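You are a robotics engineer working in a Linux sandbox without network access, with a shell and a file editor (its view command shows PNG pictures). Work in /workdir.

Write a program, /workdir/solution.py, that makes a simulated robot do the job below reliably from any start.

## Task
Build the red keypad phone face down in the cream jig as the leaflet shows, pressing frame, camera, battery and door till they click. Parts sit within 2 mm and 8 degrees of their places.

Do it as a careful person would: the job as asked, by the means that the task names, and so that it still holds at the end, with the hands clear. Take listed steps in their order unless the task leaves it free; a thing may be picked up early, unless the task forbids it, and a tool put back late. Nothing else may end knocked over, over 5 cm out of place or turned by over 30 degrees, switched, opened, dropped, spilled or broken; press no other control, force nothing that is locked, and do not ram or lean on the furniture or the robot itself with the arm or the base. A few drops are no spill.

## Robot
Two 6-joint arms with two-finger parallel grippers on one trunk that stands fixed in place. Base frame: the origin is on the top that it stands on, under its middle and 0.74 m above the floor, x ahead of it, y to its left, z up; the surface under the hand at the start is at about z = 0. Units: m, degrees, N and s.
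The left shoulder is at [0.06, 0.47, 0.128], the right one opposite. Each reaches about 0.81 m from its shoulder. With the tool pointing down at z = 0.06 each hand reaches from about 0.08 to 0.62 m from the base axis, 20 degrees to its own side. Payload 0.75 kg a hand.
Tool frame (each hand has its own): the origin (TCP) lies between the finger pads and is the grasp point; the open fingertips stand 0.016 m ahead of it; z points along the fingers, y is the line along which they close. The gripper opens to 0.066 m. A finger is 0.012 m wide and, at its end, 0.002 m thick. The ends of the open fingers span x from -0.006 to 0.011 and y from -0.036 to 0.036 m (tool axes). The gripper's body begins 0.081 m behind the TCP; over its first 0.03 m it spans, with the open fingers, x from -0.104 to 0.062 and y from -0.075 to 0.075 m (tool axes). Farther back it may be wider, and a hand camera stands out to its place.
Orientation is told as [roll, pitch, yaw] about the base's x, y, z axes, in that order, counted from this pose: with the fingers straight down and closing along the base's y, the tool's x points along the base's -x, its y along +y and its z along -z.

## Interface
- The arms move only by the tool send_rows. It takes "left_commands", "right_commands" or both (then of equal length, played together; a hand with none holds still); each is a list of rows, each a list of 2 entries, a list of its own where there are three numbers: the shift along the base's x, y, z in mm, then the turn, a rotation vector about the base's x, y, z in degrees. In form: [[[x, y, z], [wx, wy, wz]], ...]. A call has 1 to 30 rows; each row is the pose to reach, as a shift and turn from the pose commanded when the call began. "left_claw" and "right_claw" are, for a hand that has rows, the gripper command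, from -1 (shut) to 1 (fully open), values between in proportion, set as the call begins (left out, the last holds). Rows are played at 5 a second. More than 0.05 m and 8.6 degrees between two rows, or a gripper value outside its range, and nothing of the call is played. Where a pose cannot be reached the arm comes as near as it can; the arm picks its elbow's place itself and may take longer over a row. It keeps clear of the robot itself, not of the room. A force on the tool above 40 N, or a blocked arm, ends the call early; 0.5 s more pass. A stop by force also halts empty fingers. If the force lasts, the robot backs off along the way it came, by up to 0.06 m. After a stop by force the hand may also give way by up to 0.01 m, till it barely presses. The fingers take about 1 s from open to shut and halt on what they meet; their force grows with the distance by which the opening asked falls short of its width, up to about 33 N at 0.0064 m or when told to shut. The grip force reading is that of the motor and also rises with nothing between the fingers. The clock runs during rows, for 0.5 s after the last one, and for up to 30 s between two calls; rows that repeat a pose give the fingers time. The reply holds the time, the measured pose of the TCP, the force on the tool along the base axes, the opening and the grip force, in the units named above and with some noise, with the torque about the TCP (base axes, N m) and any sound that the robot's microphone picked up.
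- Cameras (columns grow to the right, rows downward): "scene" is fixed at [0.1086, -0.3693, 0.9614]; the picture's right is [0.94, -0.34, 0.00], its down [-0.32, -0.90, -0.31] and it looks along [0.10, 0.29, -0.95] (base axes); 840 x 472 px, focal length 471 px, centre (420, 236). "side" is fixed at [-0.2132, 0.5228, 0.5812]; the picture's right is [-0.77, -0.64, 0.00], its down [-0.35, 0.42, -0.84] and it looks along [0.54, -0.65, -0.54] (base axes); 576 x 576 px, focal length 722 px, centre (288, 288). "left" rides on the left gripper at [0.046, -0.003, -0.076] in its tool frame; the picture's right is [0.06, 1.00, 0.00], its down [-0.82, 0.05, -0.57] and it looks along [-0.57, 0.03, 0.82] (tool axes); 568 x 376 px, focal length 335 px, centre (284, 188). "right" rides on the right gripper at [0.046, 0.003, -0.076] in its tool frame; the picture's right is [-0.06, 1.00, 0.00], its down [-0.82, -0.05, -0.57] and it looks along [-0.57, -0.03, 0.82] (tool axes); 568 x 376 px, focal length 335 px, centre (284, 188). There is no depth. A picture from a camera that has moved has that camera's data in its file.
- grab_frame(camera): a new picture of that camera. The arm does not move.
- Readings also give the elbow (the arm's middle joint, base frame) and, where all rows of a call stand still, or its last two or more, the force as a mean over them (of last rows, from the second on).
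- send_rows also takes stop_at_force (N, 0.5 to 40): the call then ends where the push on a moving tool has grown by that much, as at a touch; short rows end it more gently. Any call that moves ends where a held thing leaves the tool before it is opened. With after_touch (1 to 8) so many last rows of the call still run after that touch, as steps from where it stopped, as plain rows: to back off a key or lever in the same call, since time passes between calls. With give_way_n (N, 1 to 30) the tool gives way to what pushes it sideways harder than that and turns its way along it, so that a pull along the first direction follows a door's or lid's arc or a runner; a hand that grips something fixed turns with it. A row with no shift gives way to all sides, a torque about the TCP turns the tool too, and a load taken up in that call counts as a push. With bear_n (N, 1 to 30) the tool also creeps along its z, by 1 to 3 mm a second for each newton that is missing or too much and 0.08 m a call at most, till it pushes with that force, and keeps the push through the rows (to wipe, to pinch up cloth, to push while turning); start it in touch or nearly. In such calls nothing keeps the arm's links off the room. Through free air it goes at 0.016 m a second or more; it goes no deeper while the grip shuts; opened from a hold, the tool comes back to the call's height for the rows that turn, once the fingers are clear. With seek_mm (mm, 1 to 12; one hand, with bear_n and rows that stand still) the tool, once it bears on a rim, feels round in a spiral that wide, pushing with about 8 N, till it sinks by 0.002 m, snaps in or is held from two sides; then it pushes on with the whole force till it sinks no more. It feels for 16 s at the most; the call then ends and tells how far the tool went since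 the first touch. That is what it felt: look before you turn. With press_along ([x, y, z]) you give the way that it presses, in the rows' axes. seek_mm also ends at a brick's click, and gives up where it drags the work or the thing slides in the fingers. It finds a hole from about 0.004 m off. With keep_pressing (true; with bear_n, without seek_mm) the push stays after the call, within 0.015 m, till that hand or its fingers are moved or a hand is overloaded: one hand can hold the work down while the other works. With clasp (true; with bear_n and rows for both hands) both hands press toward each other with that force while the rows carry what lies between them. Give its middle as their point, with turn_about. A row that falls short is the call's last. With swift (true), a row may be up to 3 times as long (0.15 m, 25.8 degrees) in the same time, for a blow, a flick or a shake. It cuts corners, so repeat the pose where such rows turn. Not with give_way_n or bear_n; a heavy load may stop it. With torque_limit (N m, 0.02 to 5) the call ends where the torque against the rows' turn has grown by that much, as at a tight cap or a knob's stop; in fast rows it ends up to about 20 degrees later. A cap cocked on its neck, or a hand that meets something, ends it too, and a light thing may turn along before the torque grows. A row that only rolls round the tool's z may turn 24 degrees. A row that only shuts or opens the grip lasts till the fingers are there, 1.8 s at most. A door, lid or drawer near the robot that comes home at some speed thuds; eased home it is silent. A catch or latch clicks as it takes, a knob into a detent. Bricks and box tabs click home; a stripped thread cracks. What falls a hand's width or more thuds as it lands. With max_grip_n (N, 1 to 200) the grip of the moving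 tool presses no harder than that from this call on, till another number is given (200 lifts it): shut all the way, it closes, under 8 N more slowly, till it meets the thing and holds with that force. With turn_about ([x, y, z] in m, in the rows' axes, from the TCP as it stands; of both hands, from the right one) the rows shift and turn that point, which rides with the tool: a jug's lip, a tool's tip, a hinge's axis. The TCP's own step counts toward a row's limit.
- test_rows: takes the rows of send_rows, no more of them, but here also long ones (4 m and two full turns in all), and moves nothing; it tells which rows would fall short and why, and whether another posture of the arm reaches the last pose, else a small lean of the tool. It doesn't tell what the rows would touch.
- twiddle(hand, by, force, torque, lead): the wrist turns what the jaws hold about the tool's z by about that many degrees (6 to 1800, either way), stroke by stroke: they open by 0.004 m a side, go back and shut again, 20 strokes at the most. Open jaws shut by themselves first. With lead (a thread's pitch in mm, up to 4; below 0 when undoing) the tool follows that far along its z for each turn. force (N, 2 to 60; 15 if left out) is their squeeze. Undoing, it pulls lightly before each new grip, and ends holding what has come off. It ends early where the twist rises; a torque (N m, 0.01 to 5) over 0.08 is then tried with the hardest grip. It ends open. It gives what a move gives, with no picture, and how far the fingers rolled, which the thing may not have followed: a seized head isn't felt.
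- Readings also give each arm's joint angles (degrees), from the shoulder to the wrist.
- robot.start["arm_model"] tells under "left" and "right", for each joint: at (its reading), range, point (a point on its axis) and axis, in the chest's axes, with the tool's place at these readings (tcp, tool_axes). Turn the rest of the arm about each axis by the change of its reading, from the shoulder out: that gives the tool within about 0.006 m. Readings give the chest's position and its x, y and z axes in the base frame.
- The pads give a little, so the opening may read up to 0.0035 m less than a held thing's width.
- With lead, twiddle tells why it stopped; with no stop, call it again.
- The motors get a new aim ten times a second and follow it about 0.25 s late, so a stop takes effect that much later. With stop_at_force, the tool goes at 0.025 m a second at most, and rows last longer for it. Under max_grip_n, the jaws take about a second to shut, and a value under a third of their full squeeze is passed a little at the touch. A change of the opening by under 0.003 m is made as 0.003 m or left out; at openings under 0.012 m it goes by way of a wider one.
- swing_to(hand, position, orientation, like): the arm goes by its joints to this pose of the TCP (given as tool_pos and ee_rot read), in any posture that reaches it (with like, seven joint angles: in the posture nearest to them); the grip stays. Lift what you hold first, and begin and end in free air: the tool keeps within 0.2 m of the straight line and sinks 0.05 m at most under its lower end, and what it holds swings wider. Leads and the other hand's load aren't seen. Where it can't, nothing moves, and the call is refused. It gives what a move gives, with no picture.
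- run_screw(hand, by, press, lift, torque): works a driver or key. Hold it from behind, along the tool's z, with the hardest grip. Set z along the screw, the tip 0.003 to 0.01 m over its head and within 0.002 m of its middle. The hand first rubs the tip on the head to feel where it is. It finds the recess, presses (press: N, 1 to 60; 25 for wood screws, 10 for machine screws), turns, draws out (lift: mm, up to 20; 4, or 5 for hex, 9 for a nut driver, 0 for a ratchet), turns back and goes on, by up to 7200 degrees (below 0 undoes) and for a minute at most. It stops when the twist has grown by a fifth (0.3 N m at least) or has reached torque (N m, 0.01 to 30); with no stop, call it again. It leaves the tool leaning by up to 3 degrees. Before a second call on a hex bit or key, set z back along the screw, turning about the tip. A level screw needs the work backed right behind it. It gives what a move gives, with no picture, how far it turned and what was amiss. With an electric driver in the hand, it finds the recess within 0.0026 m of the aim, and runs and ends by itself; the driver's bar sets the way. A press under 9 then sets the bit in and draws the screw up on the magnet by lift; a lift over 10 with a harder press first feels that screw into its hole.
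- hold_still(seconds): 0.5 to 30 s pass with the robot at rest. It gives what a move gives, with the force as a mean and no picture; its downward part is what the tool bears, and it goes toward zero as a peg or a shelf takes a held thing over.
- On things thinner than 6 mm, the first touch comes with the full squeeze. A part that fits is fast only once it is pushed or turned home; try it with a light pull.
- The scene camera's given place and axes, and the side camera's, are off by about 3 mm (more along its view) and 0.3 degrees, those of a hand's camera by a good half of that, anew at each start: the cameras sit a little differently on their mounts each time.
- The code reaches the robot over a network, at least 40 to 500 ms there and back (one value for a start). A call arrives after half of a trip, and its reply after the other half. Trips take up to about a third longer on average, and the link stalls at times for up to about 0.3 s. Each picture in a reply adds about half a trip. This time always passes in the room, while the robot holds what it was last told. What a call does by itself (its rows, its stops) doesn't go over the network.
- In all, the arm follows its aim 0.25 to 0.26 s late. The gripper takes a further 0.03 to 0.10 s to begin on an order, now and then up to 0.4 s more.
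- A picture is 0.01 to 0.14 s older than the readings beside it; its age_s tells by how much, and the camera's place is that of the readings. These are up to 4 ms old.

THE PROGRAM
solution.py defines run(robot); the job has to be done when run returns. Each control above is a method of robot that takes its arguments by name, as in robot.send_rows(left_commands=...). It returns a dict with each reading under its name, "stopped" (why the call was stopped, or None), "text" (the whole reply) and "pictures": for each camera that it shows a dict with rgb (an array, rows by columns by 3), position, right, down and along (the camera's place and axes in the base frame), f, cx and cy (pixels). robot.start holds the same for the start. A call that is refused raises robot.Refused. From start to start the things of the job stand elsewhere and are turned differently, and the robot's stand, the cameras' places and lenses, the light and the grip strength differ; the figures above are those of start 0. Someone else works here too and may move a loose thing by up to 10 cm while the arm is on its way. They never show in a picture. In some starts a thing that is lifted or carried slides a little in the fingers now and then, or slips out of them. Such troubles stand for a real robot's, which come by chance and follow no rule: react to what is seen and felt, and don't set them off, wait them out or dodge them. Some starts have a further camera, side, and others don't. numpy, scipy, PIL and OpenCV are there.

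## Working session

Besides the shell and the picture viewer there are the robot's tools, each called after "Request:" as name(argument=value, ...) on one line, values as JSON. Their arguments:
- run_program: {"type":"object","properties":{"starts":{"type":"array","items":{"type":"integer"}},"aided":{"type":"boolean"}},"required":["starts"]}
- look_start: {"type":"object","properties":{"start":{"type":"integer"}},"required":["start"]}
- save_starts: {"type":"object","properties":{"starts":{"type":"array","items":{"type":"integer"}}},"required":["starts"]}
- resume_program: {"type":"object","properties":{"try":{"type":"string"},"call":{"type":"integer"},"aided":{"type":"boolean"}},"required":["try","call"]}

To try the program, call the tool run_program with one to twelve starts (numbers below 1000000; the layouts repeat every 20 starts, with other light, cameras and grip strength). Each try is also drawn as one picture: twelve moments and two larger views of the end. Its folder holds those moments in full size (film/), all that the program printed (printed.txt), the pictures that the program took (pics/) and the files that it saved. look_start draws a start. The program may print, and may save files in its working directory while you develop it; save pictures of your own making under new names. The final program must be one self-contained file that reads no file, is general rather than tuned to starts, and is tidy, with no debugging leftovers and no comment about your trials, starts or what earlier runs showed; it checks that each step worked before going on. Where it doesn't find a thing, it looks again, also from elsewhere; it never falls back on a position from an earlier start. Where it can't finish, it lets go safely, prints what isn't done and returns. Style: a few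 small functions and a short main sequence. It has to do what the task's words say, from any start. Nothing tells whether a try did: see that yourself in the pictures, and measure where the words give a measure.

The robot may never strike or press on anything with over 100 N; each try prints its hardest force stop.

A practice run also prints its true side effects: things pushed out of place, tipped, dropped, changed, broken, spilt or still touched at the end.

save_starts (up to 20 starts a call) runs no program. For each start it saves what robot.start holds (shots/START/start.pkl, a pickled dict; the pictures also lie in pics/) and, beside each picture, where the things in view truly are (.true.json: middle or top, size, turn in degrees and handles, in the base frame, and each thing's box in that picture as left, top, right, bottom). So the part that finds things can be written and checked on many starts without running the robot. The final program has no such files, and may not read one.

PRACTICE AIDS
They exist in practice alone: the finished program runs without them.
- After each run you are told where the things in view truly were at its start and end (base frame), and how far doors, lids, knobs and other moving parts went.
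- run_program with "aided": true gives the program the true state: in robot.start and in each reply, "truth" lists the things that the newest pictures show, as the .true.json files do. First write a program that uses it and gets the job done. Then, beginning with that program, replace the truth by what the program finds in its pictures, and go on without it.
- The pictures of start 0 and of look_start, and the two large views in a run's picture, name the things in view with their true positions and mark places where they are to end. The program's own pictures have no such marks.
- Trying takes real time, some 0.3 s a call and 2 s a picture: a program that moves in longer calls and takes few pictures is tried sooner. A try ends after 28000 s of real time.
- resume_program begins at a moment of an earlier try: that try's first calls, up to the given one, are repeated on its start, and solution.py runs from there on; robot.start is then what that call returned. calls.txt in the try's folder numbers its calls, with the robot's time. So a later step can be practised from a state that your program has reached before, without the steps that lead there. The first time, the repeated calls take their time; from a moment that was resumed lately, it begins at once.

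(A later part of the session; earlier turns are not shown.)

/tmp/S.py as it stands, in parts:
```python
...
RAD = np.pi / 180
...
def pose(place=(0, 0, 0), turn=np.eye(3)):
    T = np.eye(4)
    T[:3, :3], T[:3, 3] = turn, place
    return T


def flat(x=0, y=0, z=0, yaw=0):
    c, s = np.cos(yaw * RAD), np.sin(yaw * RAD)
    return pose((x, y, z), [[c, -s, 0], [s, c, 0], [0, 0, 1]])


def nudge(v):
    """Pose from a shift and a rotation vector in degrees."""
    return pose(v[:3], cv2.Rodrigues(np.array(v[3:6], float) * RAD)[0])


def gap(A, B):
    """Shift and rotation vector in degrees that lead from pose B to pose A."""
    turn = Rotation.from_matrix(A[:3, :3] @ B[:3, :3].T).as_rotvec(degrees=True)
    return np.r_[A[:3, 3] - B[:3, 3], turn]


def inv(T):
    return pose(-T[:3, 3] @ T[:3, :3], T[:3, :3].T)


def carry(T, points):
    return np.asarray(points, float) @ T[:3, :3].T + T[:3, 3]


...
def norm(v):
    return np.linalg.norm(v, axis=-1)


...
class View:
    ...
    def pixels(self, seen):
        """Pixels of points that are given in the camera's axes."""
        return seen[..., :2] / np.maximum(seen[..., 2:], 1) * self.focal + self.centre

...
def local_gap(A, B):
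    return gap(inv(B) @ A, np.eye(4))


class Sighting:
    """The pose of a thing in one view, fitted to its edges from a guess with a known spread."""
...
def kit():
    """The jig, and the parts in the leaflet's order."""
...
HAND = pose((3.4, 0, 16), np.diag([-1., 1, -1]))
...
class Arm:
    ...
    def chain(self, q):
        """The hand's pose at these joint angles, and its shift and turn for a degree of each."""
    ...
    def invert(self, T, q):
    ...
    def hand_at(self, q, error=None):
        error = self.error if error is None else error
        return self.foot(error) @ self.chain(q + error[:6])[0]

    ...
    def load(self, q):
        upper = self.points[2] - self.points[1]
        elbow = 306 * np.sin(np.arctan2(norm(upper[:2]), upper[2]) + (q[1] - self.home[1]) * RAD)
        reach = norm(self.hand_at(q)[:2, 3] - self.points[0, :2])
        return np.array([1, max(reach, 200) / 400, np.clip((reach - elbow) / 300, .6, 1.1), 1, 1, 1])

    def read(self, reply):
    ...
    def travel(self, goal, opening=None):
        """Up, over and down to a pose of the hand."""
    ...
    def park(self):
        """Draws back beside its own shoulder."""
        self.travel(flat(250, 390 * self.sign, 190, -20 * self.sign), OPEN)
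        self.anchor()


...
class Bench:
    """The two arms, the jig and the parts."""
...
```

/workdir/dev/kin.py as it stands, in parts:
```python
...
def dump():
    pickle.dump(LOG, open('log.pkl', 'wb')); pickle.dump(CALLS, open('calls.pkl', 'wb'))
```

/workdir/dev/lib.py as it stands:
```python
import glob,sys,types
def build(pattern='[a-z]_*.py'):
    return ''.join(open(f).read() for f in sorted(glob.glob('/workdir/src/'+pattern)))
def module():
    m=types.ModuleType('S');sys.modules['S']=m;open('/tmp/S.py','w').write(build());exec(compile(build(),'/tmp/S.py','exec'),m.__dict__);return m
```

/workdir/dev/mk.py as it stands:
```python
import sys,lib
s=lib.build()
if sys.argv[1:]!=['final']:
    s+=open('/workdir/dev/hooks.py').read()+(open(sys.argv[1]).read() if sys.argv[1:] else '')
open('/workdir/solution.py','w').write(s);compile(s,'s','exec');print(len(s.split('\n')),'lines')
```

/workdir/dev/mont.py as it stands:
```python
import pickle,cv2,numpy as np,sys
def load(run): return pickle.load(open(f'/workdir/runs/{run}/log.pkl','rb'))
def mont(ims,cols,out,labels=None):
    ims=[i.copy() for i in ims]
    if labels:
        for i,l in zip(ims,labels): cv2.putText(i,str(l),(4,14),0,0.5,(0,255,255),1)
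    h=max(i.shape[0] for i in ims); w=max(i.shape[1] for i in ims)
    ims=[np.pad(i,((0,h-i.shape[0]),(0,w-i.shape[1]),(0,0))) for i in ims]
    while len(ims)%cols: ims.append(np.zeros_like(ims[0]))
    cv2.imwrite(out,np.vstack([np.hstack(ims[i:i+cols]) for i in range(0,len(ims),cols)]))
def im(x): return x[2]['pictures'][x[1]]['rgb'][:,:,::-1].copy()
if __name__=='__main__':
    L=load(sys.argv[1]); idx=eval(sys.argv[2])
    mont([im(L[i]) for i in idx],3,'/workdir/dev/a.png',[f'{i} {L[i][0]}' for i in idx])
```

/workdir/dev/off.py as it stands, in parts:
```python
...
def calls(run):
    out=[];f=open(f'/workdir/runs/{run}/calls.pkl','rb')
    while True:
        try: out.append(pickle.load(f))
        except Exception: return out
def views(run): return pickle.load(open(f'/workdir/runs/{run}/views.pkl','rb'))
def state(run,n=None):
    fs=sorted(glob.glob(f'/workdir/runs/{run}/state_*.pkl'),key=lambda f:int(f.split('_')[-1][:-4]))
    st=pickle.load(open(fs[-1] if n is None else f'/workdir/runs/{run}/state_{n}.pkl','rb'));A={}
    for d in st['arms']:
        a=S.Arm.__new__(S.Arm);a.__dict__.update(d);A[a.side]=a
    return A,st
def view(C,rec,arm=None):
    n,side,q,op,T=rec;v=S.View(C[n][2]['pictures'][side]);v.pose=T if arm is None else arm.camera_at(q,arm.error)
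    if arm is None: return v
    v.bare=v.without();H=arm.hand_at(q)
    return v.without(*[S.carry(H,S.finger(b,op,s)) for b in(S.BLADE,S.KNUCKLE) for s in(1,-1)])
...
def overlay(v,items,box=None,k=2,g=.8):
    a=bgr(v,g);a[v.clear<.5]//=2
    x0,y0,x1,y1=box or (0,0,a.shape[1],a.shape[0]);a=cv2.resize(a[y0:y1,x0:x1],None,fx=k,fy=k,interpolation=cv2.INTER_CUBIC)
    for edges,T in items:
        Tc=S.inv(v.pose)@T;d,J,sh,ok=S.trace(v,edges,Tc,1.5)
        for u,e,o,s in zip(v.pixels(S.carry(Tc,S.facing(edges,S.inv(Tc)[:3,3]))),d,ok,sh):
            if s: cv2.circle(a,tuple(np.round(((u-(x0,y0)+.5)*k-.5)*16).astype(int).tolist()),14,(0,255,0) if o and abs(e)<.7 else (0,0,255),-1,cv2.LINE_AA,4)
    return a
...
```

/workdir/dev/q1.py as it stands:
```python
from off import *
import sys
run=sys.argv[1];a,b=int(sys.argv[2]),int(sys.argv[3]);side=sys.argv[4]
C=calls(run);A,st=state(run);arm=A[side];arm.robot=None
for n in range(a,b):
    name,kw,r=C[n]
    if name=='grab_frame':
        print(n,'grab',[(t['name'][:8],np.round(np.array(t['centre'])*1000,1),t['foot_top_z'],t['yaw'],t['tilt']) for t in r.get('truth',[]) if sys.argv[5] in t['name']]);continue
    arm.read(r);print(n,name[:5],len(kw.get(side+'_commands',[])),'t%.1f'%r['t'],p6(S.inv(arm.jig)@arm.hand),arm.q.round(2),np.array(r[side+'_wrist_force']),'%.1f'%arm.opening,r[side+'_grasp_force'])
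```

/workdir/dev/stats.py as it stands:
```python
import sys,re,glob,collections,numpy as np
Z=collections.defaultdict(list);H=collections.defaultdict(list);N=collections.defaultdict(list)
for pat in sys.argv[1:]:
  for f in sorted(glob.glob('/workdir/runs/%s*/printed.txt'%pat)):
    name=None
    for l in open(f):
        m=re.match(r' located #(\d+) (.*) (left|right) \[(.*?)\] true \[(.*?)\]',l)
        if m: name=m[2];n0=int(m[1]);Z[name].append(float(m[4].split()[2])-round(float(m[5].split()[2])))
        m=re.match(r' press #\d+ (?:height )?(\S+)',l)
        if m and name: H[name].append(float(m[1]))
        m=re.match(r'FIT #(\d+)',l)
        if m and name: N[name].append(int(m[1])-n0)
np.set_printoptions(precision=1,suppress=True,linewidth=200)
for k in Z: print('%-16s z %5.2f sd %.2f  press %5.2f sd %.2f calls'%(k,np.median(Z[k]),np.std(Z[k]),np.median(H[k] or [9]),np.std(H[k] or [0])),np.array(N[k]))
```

```bash
cd /workdir; for d in $(ls -d runs/* | tail -2); do echo $d; cat $d/printed.txt | cut -c1-200 | sed 's/ *$//'; done
```

```text
runs/033_start0
turn -20 0 [ 66.  31.  74.  -0.  75. -24.] xy [0.1 0.1 0.7 0.6 0.9 0.5 1.3] dF [0 1 6 0 4 4 7]
push -20 0 [ 66.  31.  74.  -0.  75. -24.] xy [0.2 0.2 1.  1.2 0.4 0.3 0.7] dF [1 3 3 2 3 1 1]
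turn -20 -8 [ 65.  26.  83.   4.  64. -27.] xy [1.2 0.3 0.3 0.2 0.6 1.  0.2] dF [5 4 1 1 2 6 4]
push -20 -8 [ 65.  26.  83.   4.  64. -27.] xy [0.1 0.2 0.2 0.4 1.5 0.9 0.3] dF [2 2 1 2 6 3 1]
turn 50 -8 [ 68.  39.  60.   3.  73. -23.] xy [1.  0.7 0.9 1.  1.  0.8 0.9] dF [ 3  7  9 10  1  3  5]
push 50 -8 [ 68.  40.  59.   3.  74. -23.] xy [0.3 0.2 0.2 2.2 2.2 1.2 0. ] dF [ 5  2  1 12 13  7  1]
swift [ 68.  40.  59.   3.  73. -23.] xy [0.  0.  0.  0.1 0.2 0.4 0.2] dF [1 1 2 0 1 2 3]
stop [ 68.  39.  60.   3.  73. -23.] xy [0.2 2.1 0.3 2.5 2.3 0.2 2.1] dF [ 3 12  1 12 12  2 13]
give [ 68.  39.  60.   3.  74. -23.] xy [1.3 0.3 0.3 0.4 0.7 2.5 0.3] dF [11  6  1  1  5 11  4]
grip [ 68.  39.  60.   3.  73. -23.] xy [2.1 0.3 2.2 0.2 2.  1.9 2. ] dF [ 7  4 10  1 13 12 11]
grip200 [ 68.  39.  60.   3.  74. -23.] xy [1.3 0.2 0.1 0.1 0.3 0.1 0.3] dF [10  3  2  0  1  1  6]
torque [ 68.  39.  60.   3.  73. -23.] xy [0.1 0.4 0.7 0.4 0.4 0.7 1. ] dF [2 1 1 2 2 3 3]
anchor [ 68.  39.  59.   3.  74. -23.] xy [1.1 1.  1.3 0.3 0.5 0.3 0.9] dF [12  6  6  5  1  1  7]
turn 50 0 [ 69.  47.  45.  -0.  88. -21.] xy [0.4 0.5 0.5 0.4 1.8 0.6 0.5] dF [ 3  9  2  7 17  6  5]
push 50 0 [ 69.  48.  45.  -0.  88. -21.] xy [0.2 0.3 1.  1.2 0.1 0.7 1.2] dF [ 7  1  3 17  6  4 10]
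turn -80 0 [ 63.  21.  91.  -0.  68. -27.] xy [0.2 0.1 1.  0.1 0.1 0.1 0.1] dF [2 1 2 2 1 1 2]
push -80 0 [ 63.  21.  91.  -0.  68. -27.] xy [0.1 0.2 0.1 0.1 0.1 1.  0.2] dF [1 1 2 1 2 2 1]
turn -150 0 [ 58.  10. 107.   0.  63. -32.] xy [0.8 0.9 0.5 0.6 0.8 0.9 0.6] dF [1 1 2 1 1 3 1]
push -150 0 [ 58.  11. 106.  -0.  63. -32.] xy [0.6 0.7 0.5 0.6 0.5 0.7 0.5] dF [1 2 2 3 2 1 1]
turn -150 -8 [ 56.   6. 112.   5.  55. -37.] xy [0.9 1.3 0.9 0.7 1.3 0.5 0.8] dF [4 5 3 1 3 2 1]
push -150 -8 [ 56.   6. 113.   5.  55. -37.] xy [0.3 0.9 1.2 0.4 0.9 0.4 0.3] dF [3 1 2 1 3 2 1]
turn -250 0 [ 48.  -3. 124.  -0.  59. -42.] xy [0.  0.1 1.2 0.1 0.1 0.6 0.2] dF [1 1 4 1 1 2 2]
push -250 0 [ 48.  -3. 124.  -0.  59. -42.] xy [1.1 0.1 0.2 1.1 0.1 0.1 0.1] dF [3 2 2 4 1 1 1]
calls 198 sim 205.0 real 155 cpu 1 fitted 0
runs/033_start7
turn -20 0 [ 66.  31.  74.   0.  74. -24.] xy [0.1 1.7 0.2 0.1 0.7 1.6 0.6] dF [3 9 2 1 3 8 8]
push -20 0 [ 66.  31.  74.   0.  75. -24.] xy [0.  0.1 0.  0.1 0.2 0.2 0.3] dF [1 1 1 2 1 1 2]
turn -20 -8 [ 65.  26.  83.   4.  64. -27.] xy [0.1 0.4 1.  0.6 0.1 1.  0.6] dF [2 3 4 5 3 6 3]
push -20 -8 [ 65.  26.  83.   4.  64. -27.] xy [0.7 0.5 0.7 1.1 0.2 0.1 0.1] dF [4 4 4 4 3 1 2]
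turn 50 -8 [ 68.  39.  60.   3.  73. -23.] xy [0.6 1.1 0.2 0.1 0.1 0.2 0.7] dF [13  6  2  1  1  1  2]
push 50 -8 [ 68.  40.  60.   3.  74. -23.] xy [0.3 0.8 1.1 0.7 0.3 0.8 0.4] dF [4 5 2 5 5 5 4]
swift [ 68.  39.  59.   3.  73. -23.] xy [0.6 0.9 0.5 0.6 1.3 1.  1. ] dF [1 2 3 2 7 4 6]
stop [ 68.  39.  60.   3.  73. -23.] xy [0.6 1.  0.7 1.1 1.1 0.5 0.5] dF [7 6 7 2 3 5 1]
give [ 68.  39.  59.   3.  73. -23.] xy [1.5 1.7 0.3 1.1 0.5 0.6 1.2] dF [12  8  3  5  5  2  7]
grip [ 68.  39.  59.   3.  74. -23.] xy [1.5 0.6 1.1 2.  1.6 1.2 1.3] dF [ 9  5  2  9  9 10  5]
grip200 [ 68.  39.  59.   3.  74. -23.] xy [1.2 0.7 0.9 0.1 1.  1.  1.2] dF [6 7 7 5 5 5 7]
torque [ 68.  39.  59.   3.  74. -23.] xy [0.5 1.5 0.8 1.  1.1 0.4 1. ] dF [6 6 6 4 3 1 6]
anchor [ 68.  39.  60.   3.  73. -23.] xy [1.  0.8 0.8 0.5 0.9 1.2 0.2] dF [ 5  6  1  5 10 10  5]
turn 50 0 [ 69.  47.  46.  -0.  87. -21.] xy [0.2 0.5 1.4 0.2 1.9 0.4 1.4] dF [ 1  3  8  2 15  4  7]
push 50 0 [ 69.  47.  46.  -0.  87. -21.] xy [0.  0.1 0.1 0.1 0.1 0.1 0.1] dF [1 1 9 1 1 1 8]
turn -80 0 [ 63.  21.  91.  -0.  68. -27.] xy [0.9 1.6 0.2 0.2 0.2 0.8 0.3] dF [2 7 2 1 1 1 1]
push -80 0 [ 63.  21.  91.  -0.  68. -27.] xy [0.3 1.4 0.6 0.3 0.2 0.7 0.3] dF [1 5 3 1 1 1 1]
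turn -150 0 [ 58.  11. 107.   0.  63. -32.] xy [0.6 0.7 0.5 0.7 0.5 0.4 0.7] dF [1 1 2 2 2 1 2]
push -150 0 [ 58.  11. 107.   0.  63. -32.] xy [0.4 0.5 0.6 0.5 0.8 0.5 0.8] dF [3 1 1 3 2 2 0]
turn -150 -8 [ 56.   6. 112.   5.  55. -37.] xy [1.  1.2 0.4 0.7 1.3 1.2 0.5] dF [2 5 3 2 1 4 1]
push -150 -8 [ 56.   6. 112.   5.  55. -37.] xy [1.1 1.2 0.3 0.5 0.9 1.1 0.6] dF [2 3 1 3 0 2 3]
turn -250 0 [ 48.  -3. 124.  -0.  59. -42.] xy [0.1 0.  0.1 0.  0.  0.1 0. ] dF [1 1 1 0 1 2 1]
push -250 0 [ 48.  -3. 124.  -0.  59. -42.] xy [0.2 0.1 0.1 0.1 0.1 0.1 0. ] dF [3 1 1 2 1 1 1]
calls 198 sim 224.2 real 167 cpu 1 fitted 0
```

```bash
cd /workdir/dev; cat > q14.py <<'E'
from off import *
import sys
# things that moved without being the current part
for run in sys.argv[1:]:
    C=calls(run);last={}
    print('==',run)
    for n,(name,kw,r) in enumerate(C):
        for t in (r or {}).get('truth') or []:
            cur=np.r_[np.array(t['centre'])*1000,t['yaw']];k=t['name']
            if k in last:
                m,p=last[k]
                if np.linalg.norm((cur-p)[:2])>2.5 and cur[2]<21 and p[2]<21 and abs(cur[2]-p[2])<30 and (np.hypot(cur[0]-235,cur[1]+40)>130 or 'rest' in k or 'door' in k or 'frame' in k): print('  ',k,m,p,'->',n,cur)
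            last[k]=n,cur
E
python q14.py 028_start1 028_start2 028_start4 030_start4 030_start6 030_start7 030_start8; python q1.py 030_start8 381 392 right camera | cut -c1-170; python - <<'E'
import sys; sys.path.insert(0,'/workdir/dev')
from off import *
C=calls('030_start8')
for n in (386,387,388,413): print(n,C[n][2]['text'][:300].replace('\n',' | '), C[n][2]['stopped'])
E
```

```text
== 028_start1
== 028_start2
== 028_start4
== 030_start4
   loudspeaker 389 [ 221. -194.   18.  -99.] -> 390 [ 226. -190.   18. -102.]
   vibration motor 389 [ 212. -248.   18.  -99.] -> 390 [ 216. -243.   18. -102.]
   sim card 389 [ 204. -297.   16.  -99.] -> 390 [ 206. -292.   16. -102.]
   camera module 389 [ 132. -280.   19.  -99.] -> 390 [ 134. -274.   19. -101.]
   keypad battery 389 [ 290. -256.   19.  -99.] -> 390 [ 293. -254.   18. -102.]
   small parts rest 389 [ 221. -244.    8.  -99.] -> 390 [ 225. -240.    8. -102.]
== 030_start6
== 030_start7
== 030_start8
381 send_ 13 t589.2 [ 241.69 -138.07   42.27    0.19   -0.29  109.09] [ 65.93 -32.63 151.29  -0.26  60.31  48.01] [2.4 3.5 1.1] 65.6 0.1
382 grab [('camera m', array([ 145., -354.,   19.]), [0.016, 0.022], -100.0, 0)]
383 send_ 13 t592.9 [ 239.36 -103.45   37.85    0.11    0.28  178.44] [ 56.91 -26.72 148.55  -0.26  57.74 -30.35] [-1.2 -0.5  1. ] 25.7 0.1
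384 grab [('camera m', array([ 145., -354.,   19.]), [0.016, 0.022], -100.0, 0)]
385 send_ 8 t595.7 [ 236.05 -100.62   19.38   -0.72   -0.53  178.39] [ 57.06 -23.78 150.75  -0.64  51.48 -29.89] [ 1.  -0.8  1.5] 25.7 0.1
386 send_ 5 t597.2 [ 236.27 -101.79   18.11   -0.23   -0.33  178.27] [ 56.95 -23.38 150.76  -0.25  51.49 -30.11] [-1.2 -1.9  0.1] 25.7 0.1
387 send_ 5 t598.8 [ 235.76 -101.11   18.19   -0.59   -0.39  178.69] [ 57.19 -23.42 150.78  -0.59  51.28 -30.09] [ 0.8 -2.4  0.8] 25.7 0.0
388 send_ 5 t600.4 [ 236.06 -100.59   17.68   -0.57   -0.4   178.67] [ 56.97 -23.33 150.83  -0.56  51.13 -30.31] [ 0.4 -1.4  0.6] 25.7 0.1
389 send_ 5 t601.9 [ 235.92 -101.53   17.77   -0.31   -0.53  178.38] [ 56.9  -23.41 150.86  -0.2   51.21 -30.3 ] [-0.3  2.5 -1.5] 25.7 0.0
390 send_ 5 t603.5 [ 236.41 -101.04   17.59   -0.31   -0.5   178.48] [ 56.69 -23.39 150.89  -0.21  51.18 -30.61] [ 0.6  2.3 -1.3] 25.7 0.0
391 send_ 5 t605.0 [ 236.85 -101.25   17.61   -0.29   -0.43  178.48] [ 56.69 -23.44 150.92  -0.23  51.27 -30.6 ] [ 0.9  3.1 -2.1] 25.7 0.1
386 t: 597.2 | left_tool_pos: [0.2451, 0.397, 0.2051] | left_ee_rot: [0.3, 2.2, -19.9] | left_wrist_force: [0.1, 0.0, -0.7] | left_mean force: [0.21, 0.0, 0.16] | left_ft_torque: [0.0, -0.01, -0.01] | left_gripper_width: 0.0656 | left_grasp_force: 0.0 | left_joint angles: [21.7, -28.9, 0.0, 121.7, -0.2, 89.5, 1.8] | left None
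387 t: 598.8 | left_tool_pos: [0.2451, 0.397, 0.2051] | left_ee_rot: [0.3, 2.2, -19.9] | left_wrist_force: [0.0, 0.3, 0.4] | left_mean force: [0.25, -0.15, -0.05] | left_ft_torque: [0.0, 0.0, -0.03] | left_gripper_width: 0.0656 | left_grasp_force: 0.0 | left_joint angles: [21.7, -28.9, 0.0, 121.7, -0.2, 89.5, 1.8] | left None
388 t: 600.4 | left_tool_pos: [0.2451, 0.397, 0.2051] | left_ee_rot: [0.3, 2.2, -19.9] | left_wrist_force: [0.4, 0.3, -0.6] | left_mean force: [-0.23, 0.06, -0.33] | left_ft_torque: [-0.04, 0.01, 0.0] | left_gripper_width: 0.0656 | left_grasp_force: 0.1 | left_joint angles: [21.7, -28.9, 0.0, 121.7, -0.2, 89.5, 1.8] | le None
413 t: 640.4 | left_tool_pos: [0.2451, 0.397, 0.2051] | left_ee_rot: [0.3, 2.2, -19.9] | left_wrist_force: [0.0, 0.2, 0.2] | left_ft_torque: [-0.04, 0.0, -0.01] | left_gripper_width: 0.0656 | left_grasp_force: 0.1 | left_joint angles: [21.7, -28.9, 0.0, 121.7, -0.2, 89.5, 1.8] | left_elbow: [-0.0261, 0.5038, 0.419] | rig stopped in row 9 (right hand): the arm was blocked (arm near the robot's body); the commanded pose is now the measured one
```

```bash
cd /workdir/dev; cat > x7.py <<'E'
VERB=0
def main(robot):
    b = Bench(robot); a = b.arms[1]; b.arms[0].park(); a.park(); print(a.limits, a.points)
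    a.travel(flat(250,-280,90,45),25); start=a.chain(a.command)[0]@inv(HAND); out=[];first=True
    def ok(T):
        nonlocal first
        r=robot.r.test_rows(right_commands=[gap(T@inv(HAND),start).reshape(2,3).tolist()])
        if first: print({k:v for k,v in r.items()}); first=False
        out.append((T,r)); return r
    seen=set()
    for rel in (0,45,90,-45,-90,135):
      for lean in (-15,-8,0,8,15):
        line=[]
        for rad in (100,115,130,145,160,175,190):
            T=flat(60+rad*np.cos(50*RAD),-470+rad*np.sin(50*RAD),15,50+rel)@nudge((0,0,0,0,lean,0))
            r=ok(T); q=a.invert(T,a.q); key=''.join(c for c in r['text'] if not c.isdigit())
            if key not in seen: seen.add(key); print(repr(r['text']))
            line.append('%d:%d'%(q[2],len(r['text'])))
        print(rel,lean,*line)
    pickle.dump(out,open('probe.pkl','wb'))
E
python mk.py x7.py
```

```text
1101 lines
```

Request:
run_program(starts=[8])

```text
start 8: the program ran to its end; ended at 20 s after 215 calls; force stops 0; side effects: none; picture: runs/034_start8/film.png
truly, at the start (base frame, m): front housing middle [0.233, 0.127, 0.02], turned -91.0 degrees; rubber keymat middle [0.312, 0.163, 0.018], turned -91.0 degrees; display module middle [0.31, 0.087, 0.018], turned -91.0 degrees; earpiece middle [0.162, -0.256, 0.018], turned -100.0 degrees; keypad circuit board middle [0.391, 0.124, 0.017], turned -91.0 degrees; loudspeaker middle [0.235, -0.268, 0.018], turned -100.0 degrees; vibration motor middle [0.226, -0.322, 0.018], turned -100.0 degrees; sim card middle [0.217, -0.372, 0.016], turned -100.0 degrees; middle frame middle [0.348, -0.065, 0.005], turned 99.0 degrees; camera module middle [0.145, -0.354, 0.019], turned -100.0 degrees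; keypad battery middle [0.303, -0.33, 0.019], turned -100.0 degrees; battery door middle [0.091, -0.108, 0.004], turned -65.0 degrees; housing parts rest middle [0.313, 0.126, 0.008], turned -91.0 degrees; keypad phone leaflet middle [0.559, 0.013, 0.133], turned -91.0 degrees; small parts rest middle [0.234, -0.319, 0.008], turned -100.0 degrees; torch module middle [0.29, 0.265, 0.014], turned -90.0 degrees
truly, at the end (base frame, m): front housing middle [0.233, 0.127, 0.02], turned -91.0 degrees; rubber keymat middle [0.312, 0.163, 0.018], turned -91.0 degrees; display module middle [0.31, 0.087, 0.018], turned -91.0 degrees; earpiece middle [0.162, -0.256, 0.018], turned -100.0 degrees; keypad circuit board middle [0.391, 0.124, 0.017], turned -91.0 degrees; loudspeaker middle [0.235, -0.268, 0.018], turned -100.0 degrees; vibration motor middle [0.226, -0.322, 0.018], turned -100.0 degrees; sim card middle [0.217, -0.372, 0.016], turned -100.0 degrees; middle frame middle [0.348, -0.065, 0.005], turned 99.0 degrees; camera module middle [0.145, -0.354, 0.019], turned -100.0 degrees; keypad battery middle [0.303, -0.33, 0.019], turned -100.0 degrees; battery door middle [0.091, -0.108, 0.004], turned -65.0 degrees; small parts rest middle [0.234, -0.319, 0.008], turned -100.0 degrees; spring plate middle [0.24, 0.36, 0.018], turned -90.0 degrees; copper contact plate middle [0.318, 0.36, 0.021], turned -90.0 degrees; circuit parts rest middle [0.318, 0.325, 0.008], turned -90.0 degrees
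```

```bash
cd /workdir; for d in $(ls -d runs/* | tail -1); do echo $d; cat $d/printed.txt | cut -c1-400 | sed 's/ *$//'; done
```

```text
runs/034_start8
[[-175. -104.    2. -175. -105. -175.]
 [ 175.   70.  178.  175.  126.  175.]] [[  59.9 -470.    80. ]
 [  59.9 -470.   128. ]
 [  73.3 -469.1  433.6]
 [ 272.2 -455.   449.4]
 [ 371.6 -447.9  457.2]
 [ 369.8 -448.2  352.5]]
{'stopped': None, 'text': "right hand would fall short: row 1 (row 1: the arm would meet the robot's body; short by 0.048 m and 4.0 degrees; no clear posture reaches the last pose from here)", 'right hand would fall short': "row 1 (row 1: the arm would meet the robot's body; short by 0.048 m and 4.0 degrees; no clear posture reaches the last pose from here)", 'pictures': {}}
"right hand would fall short: row 1 (row 1: the arm would meet the robot's body; short by 0.048 m and 4.0 degrees; no clear posture reaches the last pose from here)"
"right hand would fall short: row 1 (row 1: the arm would meet the robot's body; short by 0.026 m and 2.0 degrees; no clear posture reaches the last pose from here; it does with the tool turned by [-23.0, 19.0, 0.0] degrees about the base axes)"
'every row is in reach'
0 -15 170:163 169:163 167:243 165:243 163:21 161:21 159:21
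"right hand would fall short: row 1 (row 1: the arm would meet the robot's body; short by 0.019 m and 1.0 degrees; no clear posture reaches the last pose from here; it does with the tool turned by [-30.0, -2.0, -3.0] degrees about the base axes)"
0 -8 167:163 165:163 163:244 161:244 159:21 156:21 154:21
"right hand would fall short: row 1 (row 1: the arm would meet the robot's body; short by 0.011 m and 0.0 degrees; no clear posture reaches the last pose from here; it does with the tool turned by [-15.0, -1.0, 0.0] degrees about the base axes)"
0 0 163:163 161:163 158:243 156:21 154:21 151:21 148:21
0 8 159:163 156:163 154:21 151:21 149:21 146:21 143:21
0 15 155:163 153:163 150:21 147:21 144:21 141:21 139:21
45 -15 168:164 166:164 164:164 162:243 160:242 158:21 155:21
45 -8 166:164 164:164 162:163 160:243 157:243 155:21 152:21
45 0 163:164 161:164 159:163 156:243 154:21 151:21 149:21
"right hand would fall short: row 1 (row 1: the arm would meet the robot's body; short by 0.02 m and 6.0 degrees; no clear posture reaches the last pose from here; it does with the tool turned by [-23.0, 19.0, -3.0] degrees about the base axes)"
45 8 160:164 158:163 155:243 153:244 150:21 147:21 145:21
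45 15 157:164 155:163 152:243 149:21 147:21 144:21 141:21
90 -15 162:164 160:164 158:164 156:242 153:21 151:21 148:21
90 -8 163:163 161:164 159:164 156:244 154:21 151:21 149:21
90 0 163:164 161:164 159:164 157:244 154:21 152:21 149:21
90 8 163:164 161:164 159:164 156:244 154:21 151:21 149:21
90 15 162:164 160:164 158:164 156:244 153:21 151:21 148:21
-45 -15 168:163 166:164 164:164 162:244 160:244 158:21 155:21
-45 -8 166:164 164:164 162:163 160:244 157:243 155:21 152:21
-45 0 163:164 161:163 159:162 156:243 154:243 151:21 149:21
-45 8 160:164 158:163 155:163 153:243 150:21 147:21 145:21
-45 15 157:164 155:163 152:163 149:243 147:21 144:21 141:21
-90 -15 162:164 160:164 158:164 156:242 153:21 151:21 148:21
-90 -8 163:164 161:164 159:164 156:244 154:21 151:21 149:21
-90 0 163:164 161:164 159:164 157:243 154:21 152:21 149:21
-90 8 163:163 161:164 159:164 156:243 154:21 151:21 149:21
-90 15 162:164 160:164 158:163 156:242 153:21 151:21 148:21
135 -15 158:164 155:164 153:164 150:243 148:21 145:21 142:21
135 -8 161:164 158:163 156:164 153:244 151:21 148:21 146:21
135 0 164:164 162:164 159:164 157:244 155:243 152:21 149:21
135 8 166:163 164:164 162:164 160:245 158:244 156:21 153:21
135 15 168:164 167:164 165:164 163:164 161:245 158:21 156:21
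calls 5 sim 8.9 real 47 cpu 1 fitted 0
```

```bash
cd /workdir/dev; python - <<'E'
import json,glob,numpy as np,re
mine=('front housing','rubber keymat','display module','earpiece','microphone','keypad circuit board','loudspeaker','vibration motor','sim card','middle frame','camera module','keypad battery','battery door')
for s in range(20):
    T={}
    for f in glob.glob(f'/workdir/shots/{s}/pics/*.true.json'):
        d=json.load(open(f)); d=d if isinstance(d,list) else d.get('things',d)
        for t in d: T[t['name']]=t
    out=[]
    for k in mine:
        if k not in T: out.append('?'+k[:5]);continue
        x,y=np.array(T[k]['centre'][:2])*1000
        r=min(np.hypot(x-60,y-470),np.hypot(x-60,y+470));p=np.hypot(x,y)
        if r<200 or p<170 or x>400 or r>560: out.append('%s(%d,%d,%d) r%d p%d'%(k.split()[-1][:5],x,y,T[k]['yaw'],r,p))
    print(s,*out)
E
```

```text
0
1 board(409,193,-91) r445 p452 frame(109,86,160) r387 p138
2 board(465,206,-90) r483 p508
3 housi(122,35,-68) r439 p126 micro(154,-317,-97) r179 p352 card(221,-380,-97) r184 p439 frame(103,-123,133) r349 p160 modul(148,-366,-97) r136 p394 door(436,-49,-118) r564 p438
4
5 door(441,45,-107) r570 p443
6 modul(158,-320,-94) r179 p356 door(394,-5,-87) r572 p394
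7 ?earpi ?micro ?vibra ?camer door(429,21,-89) r581 p429
8 ?micro card(217,-372,-100) r185 p430 modul(145,-354,-100) r143 p382 door(91,-108,-65) r363 p141
9 door(435,10,-90) r593 p435
10 ?micro
11 ?micro board(428,154,-92) r485 p454 batte(427,-262,-92) r421 p500
12 ?micro
13 ?micro ?vibra door(426,-10,-88) r587 p426
14 ?earpi ?micro board(401,202,-97) r433 p449 ?vibra ?camer
15
16 board(405,135,-98) r480 p426 door(451,-35,72) r584 p452
17 ?earpi ?micro ?camer batte(440,-210,-92) r460 p487 door(407,-3,105) r581 p407
18 ?earpi ?micro board(435,76,-94) r543 p441 ?vibra frame(104,-97,148) r375 p142 ?camer batte(403,-290,-93) r387 p496 door(411,-127,-109) r490 p430
19 ?micro frame(125,23,60) r451 p127
```

```bash
cd /workdir/dev; cat > x7.py <<'E'
VERB=0
def main(robot):
    b = Bench(robot); a = b.arms[1]; b.arms[0].park(); a.park()
    for op,z,rels,leans in ((18,15,(-45,-20,0,15,30,45,90),(-15,0,10,20,30)),(66,45,(-90,0,45,90,135,180),(-15,0,20)),(40,15,(0,45,90),(0,))):
      a.travel(flat(250,-280,90,45),op); start=a.chain(a.command)[0]@inv(HAND); print('op',op,'z',z,leans)
      for rel in rels:
        line=[]
        for lean in leans:
            lo,hi=100,228
            for _ in range(6):
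                rad=(lo+hi)/2
                T=flat(60+rad*np.cos(50*RAD),-470+rad*np.sin(50*RAD),z,50+rel)@nudge((0,0,0,0,lean,0))
                r=robot.r.test_rows(right_commands=[gap(T@inv(HAND),start).reshape(2,3).tolist()])
                if 'body' in r['text']: lo=rad
                else: hi=rad
            line.append('%d'%hi)
        print(rel,*line)
E
python mk.py x7.py
```

```text
1098 lines
```

Request:
run_program(starts=[3])

```text
start 3: the program ran to its end; ended at 67 s after 343 calls; force stops 0; side effects: none; picture: runs/035_start3/film.png
truly, at the start (base frame, m): front housing middle [0.122, 0.035, 0.02], turned -68.0 degrees; rubber keymat middle [0.18, 0.098, 0.018], turned -68.0 degrees; display module middle [0.209, 0.028, 0.018], turned -68.0 degrees; earpiece middle [0.159, -0.267, 0.018], turned -97.0 degrees; microphone middle [0.154, -0.317, 0.018], turned -97.0 degrees; keypad circuit board middle [0.269, 0.094, 0.017], turned -68.0 degrees; loudspeaker middle [0.233, -0.276, 0.018], turned -97.0 degrees; vibration motor middle [0.227, -0.33, 0.018], turned -97.0 degrees; sim card middle [0.221, -0.38, 0.016], turned -97.0 degrees; middle frame middle [0.103, -0.123, 0.005], turned 133.0 degrees; camera module middle [0.148, -0.366, 0.019], turned -97.0 degrees; keypad battery middle [0.305, -0.334, 0.019], turned -97.0 degrees; battery door middle [0.436, -0.049, 0.004], turned -118.0 degrees; top cap middle [0.455, 0.51, 0.013], turned -90.0 degrees; bottom cap middle [0.365, 0.51, 0.005], turned -90.0 degrees; charging board middle [0.396, 0.36, 0.021], turned -90.0 degrees
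truly, at the end (base frame, m): front housing middle [0.122, 0.035, 0.02], turned -68.0 degrees; rubber keymat middle [0.18, 0.098, 0.018], turned -68.0 degrees; display module middle [0.209, 0.028, 0.018], turned -68.0 degrees; earpiece middle [0.159, -0.267, 0.018], turned -97.0 degrees; microphone middle [0.154, -0.317, 0.018], turned -97.0 degrees; keypad circuit board middle [0.269, 0.094, 0.017], turned -68.0 degrees; loudspeaker middle [0.233, -0.276, 0.018], turned -97.0 degrees; vibration motor middle [0.227, -0.33, 0.018], turned -97.0 degrees; sim card middle [0.221, -0.38, 0.016], turned -97.0 degrees; middle frame middle [0.103, -0.123, 0.005], turned 133.0 degrees; camera module middle [0.148, -0.366, 0.019], turned -97.0 degrees; keypad battery middle [0.305, -0.334, 0.019], turned -97.0 degrees; battery door middle [0.436, -0.049, 0.004], turned -118.0 degrees; small parts rest middle [0.235, -0.326, 0.008], turned -97.0 degrees; spring plate middle [0.24, 0.36, 0.018], turned -90.0 degrees; copper contact plate middle [0.318, 0.36, 0.021], turned -90.0 degrees
```

```bash
cd /workdir; for d in $(ls -d runs/* | tail -1); do echo $d; cat $d/printed.txt | cut -c1-400 | sed 's/ *$//'; done
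```

```text
runs/035_start3
op 18 z 15 (-15, 0, 10, 20, 30)
-45 168 158 150 140 130
-20 164 148 136 124 120
0 156 138 126 118 114
15 156 140 126 116 114
30 166 148 136 122 118
45 168 154 144 132 124
90 150 150 150 150 160
op 66 z 45 (-15, 0, 20)
-90 164 164 166
0 134 122 118
45 162 148 136
90 168 166 164
135 154 164 182
180 112 134 196
op 40 z 15 (0,)
0 138
45 160
90 162
calls 7 sim 63.7 real 109 cpu 1 fitted 0
```

```bash
cd /workdir/dev; python stats.py 030 028 027 026; cat > q15.py <<'E'
from off import *
import sys,re
# in-hand views: fit with the pick's hold as guess, show overlay
ims=[];labs=[]
jig,parts=S.kit();P={p.name:p for p in parts}
for run in sys.argv[2:]:
    C=calls(run);A,st=state(run);V={r[0]:r for r in views(run)};name=None
    for l in open(f'/workdir/runs/{run}/printed.txt'):
        m=re.match(r' located #(\d+) (.*) (left|right) ',l)
        if m: name=m[2]
        m=re.match(r' picked #.* hold \[(.*?)\]',l)
        if m: h=np.array(m[1].split(),float);held=S.pose(h[:3],Rotation.from_euler('xyz',h[3:],degrees=True).as_matrix());k=0
        m=re.match(r'   aim #(\d+)',l)
        if m and name in sys.argv[1].split(',') and k<2:
            k+=1;rec=V[int(m[1])];arm=A[rec[1]];v=view(C,rec,arm);H=arm.hand_at(rec[2]);p=P[name]
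            s=S.Sighting(v,p.edges,H@held,(1.5,.15,.3,.4,.3,.4),(6,4,3,2,1.5,1.5))
            c=v.pixels(S.carry(S.inv(v.pose)@s.pose,(0,0,2))).astype(int);w=int(p.size[1]*2+14)
            ims.append(overlay(v,[(p.edges,s.pose)],(c[0]-w,c[1]-w,c[0]+w,c[1]+w),240/(2*w),.55));labs.append('%s %s %.2f'%(run[-1],m[1],s.score))
            print(run,m[1],name,'%.2f'%s.score,S.local_gap(s.pose,H@held))
mont([cv2.resize(i,(240,240)) for i in ims],6,'a.png',labs)
E
python q15.py microphone,earpiece,camera,loudspeaker,"vibration motor" 030_start4 030_start6 030_start7 030_start8
```

```text
front housing    z -0.25 sd 0.26  press -0.17 sd 0.32 calls [32 30 31 34 36 37 33]
display          z  0.73 sd 0.48  press -0.15 sd 0.41 calls [43 52 26 48 29 24 41]
keymat           z  0.53 sd 0.23  press  0.18 sd 0.44 calls [31 32 29 48 26 27 29]
microphone       z  0.76 sd 0.54  press  0.36 sd 1.05 calls [36 40 47 41 35]
earpiece         z  0.82 sd 0.81  press -0.01 sd 0.34 calls [39 39 35 30]
circuit board    z  0.37 sd 0.19  press -0.18 sd 0.38 calls [34 30 70 37]
middle frame     z  0.56 sd 0.15  press -0.65 sd 0.24 calls [39 41 41 42]
camera           z  0.40 sd 0.24  press -0.39 sd 0.27 calls [41 28 42]
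vibration motor  z  0.98 sd 0.42  press  0.05 sd 0.05 calls [29 34 28]
loudspeaker      z -0.09 sd 0.22  press -0.05 sd 0.65 calls [28 34]
SIM card         z  0.62 sd 0.14  press -0.20 sd 0.32 calls [25 40]
battery          z  0.81 sd 0.08  press  0.15 sd 0.09 calls [31 30]
battery door     z  0.78 sd 0.32  press  0.17 sd 0.15 calls [30 29]
030_start4 179 microphone 0.69 [-0.88  0.01 -0.   -0.    0.01 -0.01]
030_start4 192 microphone 0.62 [-0.58 -0.01 -0.01  0.01 -0.02  0.01]
030_start4 216 earpiece 0.52 [-0.09  0.04 -0.02 -0.02 -0.03 -0.02]
030_start4 223 earpiece 0.59 [-0.77  0.02  0.02 -0.01  0.    0.01]
030_start6 191 microphone 0.81 [-0.05  0.   -0.01 -0.   -0.   -0.  ]
030_start6 195 microphone 0.62 [-0.11  0.04  0.03 -0.01  0.01  0.01]
030_start6 232 earpiece 0.48 [ 0.34  0.05  0.01 -0.03  0.02 -0.02]
030_start6 240 earpiece 0.57 [ 0.51  0.04  0.   -0.01  0.01  0.01]
030_start6 276 earpiece 0.75 [-1.75  0.07  0.05 -0.02 -0.01  0.02]
030_start6 289 earpiece 0.54 [-0.12  0.06  0.02 -0.03 -0.01 -0.04]
030_start6 412 camera 0.59 [ 0.69 -0.06 -0.01  0.05  0.    0.  ]
030_start6 422 camera 0.66 [ 0.58  0.01 -0.02 -0.02  0.   -0.  ]
030_start6 451 vibration motor 0.82 [-0.09  0.03  0.06 -0.02  0.03 -0.  ]
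030_start6 460 vibration motor 0.82 [-0.1   0.03  0.04 -0.02  0.02  0.  ]
030_start6 483 loudspeaker 0.68 [ 0.27  0.07 -0.   -0.03  0.08 -0.  ]
030_start6 489 loudspeaker 0.56 [ 0.33  0.06  0.05 -0.    0.06 -0.  ]
030_start7 161 microphone 0.75 [-0.42  0.06 -0.01 -0.03  0.    0.  ]
030_start7 171 microphone 0.81 [-0.29  0.05  0.03 -0.03 -0.   -0.  ]
030_start7 220 microphone 0.94 [-0.05  0.14  0.04 -0.07  0.01  0.01]
030_start7 243 microphone 1.00 [-0.11  0.08  0.   -0.03  0.    0.02]
030_start8 200 microphone 0.94 [-0.21  0.04 -0.04 -0.   -0.    0.01]
030_start8 209 microphone 0.69 [-0.22  0.01 -0.01  0.   -0.    0.  ]
030_start8 251 earpiece 0.75 [-0.08 -0.   -0.05 -0.02 -0.02 -0.04]
030_start8 256 earpiece 0.46 [-0.07 -0.   -0.    0.   -0.01  0.  ]
```

View /workdir/dev/a.png

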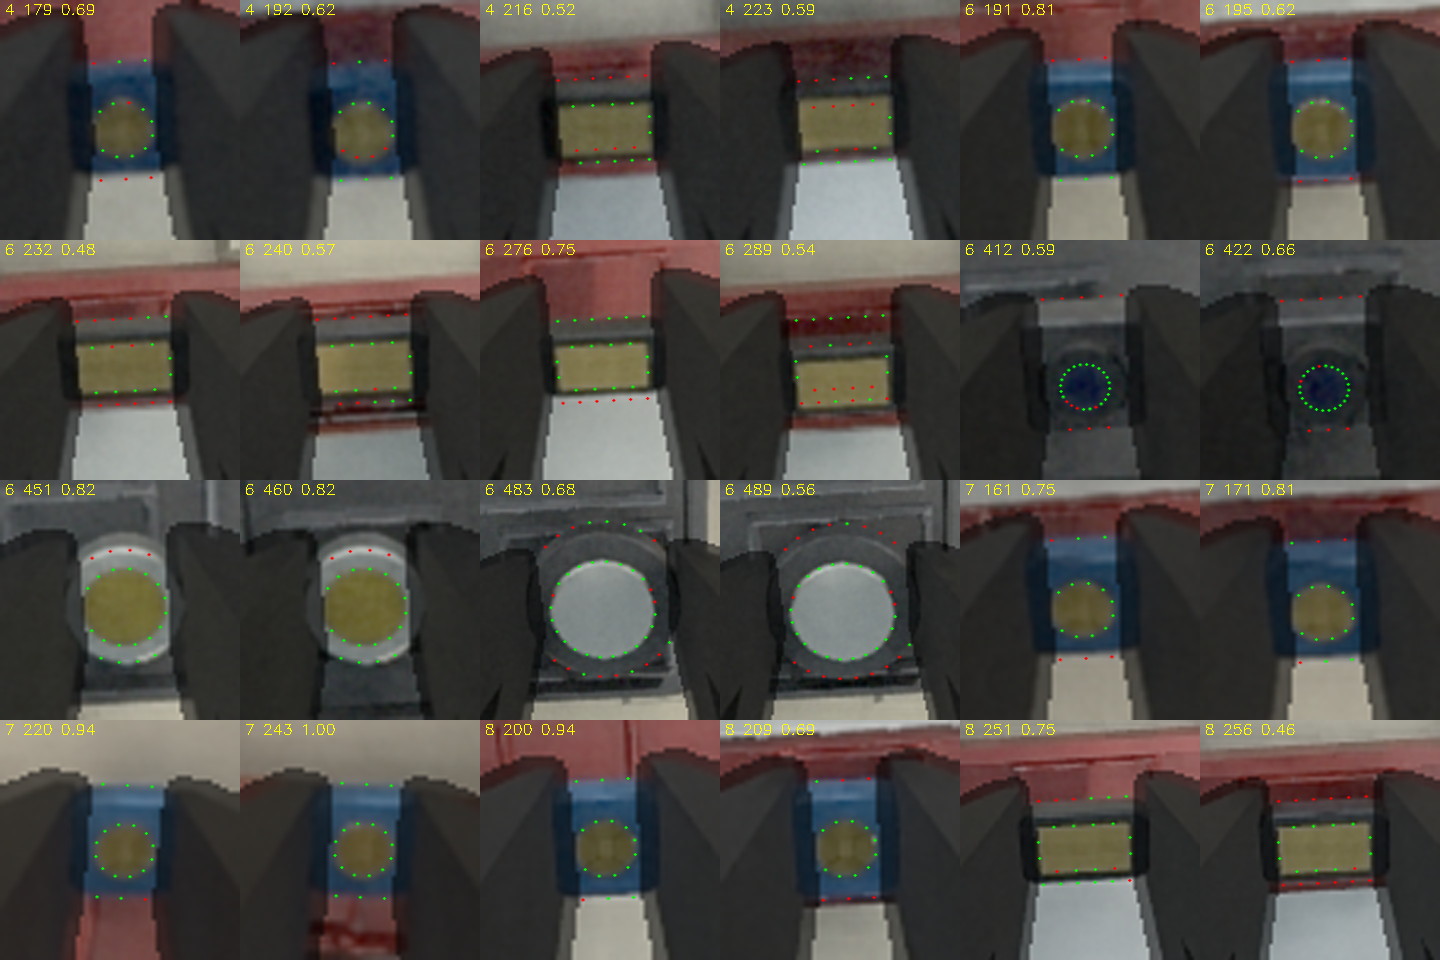

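```bash
cd /workdir/dev; cat > q16.py <<'E'
from off import *
import sys,re
def restviews(name,runs):
    out=[]
    for run in runs:
        C=calls(run);A,st=state(run);V={r[0]:r for r in views(run)};seen=False
        L=open(f'/workdir/runs/{run}/printed.txt').read().split('\n');off=min(int(m[1]) for l in L if (m:=re.match(r'   rec #(\d+)',l)))
        for l in L:
            m=re.match(r'   rec #(\d+) (.*) (\d\.\d\d) \[(.*?)\]',l)
            if m and m[2]==name and int(m[1]) in V:
                h=np.array(m[4].split(),float)
                if abs(h[2]-16)>2 or h[1]>-120 and name not in('display','keymat','circuit board','front housing'): continue
                rec=V[int(m[1])];v=view(C,rec,A[rec[1]]);v.tag=run[-1]+' '+m[1];out.append((v,S.flat(h[0],h[1],h[2],h[5])))
    return out
RUNS=['028_start1','028_start2','030_start4','030_start6','030_start7','030_start8']
if __name__=='__main__':
    jig,parts=S.kit();P={p.name:p for p in parts};ims=[];labs=[]
    for name in sys.argv[1].split(','):
        p=P[name]
        for v,T in restviews(name,RUNS)[:int(sys.argv[2])]:
            s=S.Sighting(v,p.edges,T,(1.5,1.5,.3,.3,.3,3))
            c=v.pixels(S.carry(S.inv(v.pose)@s.pose,(0,0,2))).astype(int);w=int(p.size[1]*1.8+8)
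            ims.append(overlay(v,[(p.edges,s.pose)],(c[0]-w,c[1]-w,c[0]+w,c[1]+w),300/(2*w),.55));labs.append('%s %.2f'%(v.tag,s.score))
    mont([cv2.resize(i,(300,300)) for i in ims],5,'a.png',labs)
E
python q16.py microphone,earpiece,camera,loudspeaker,"vibration motor" 4
```

```text
(no output)
```

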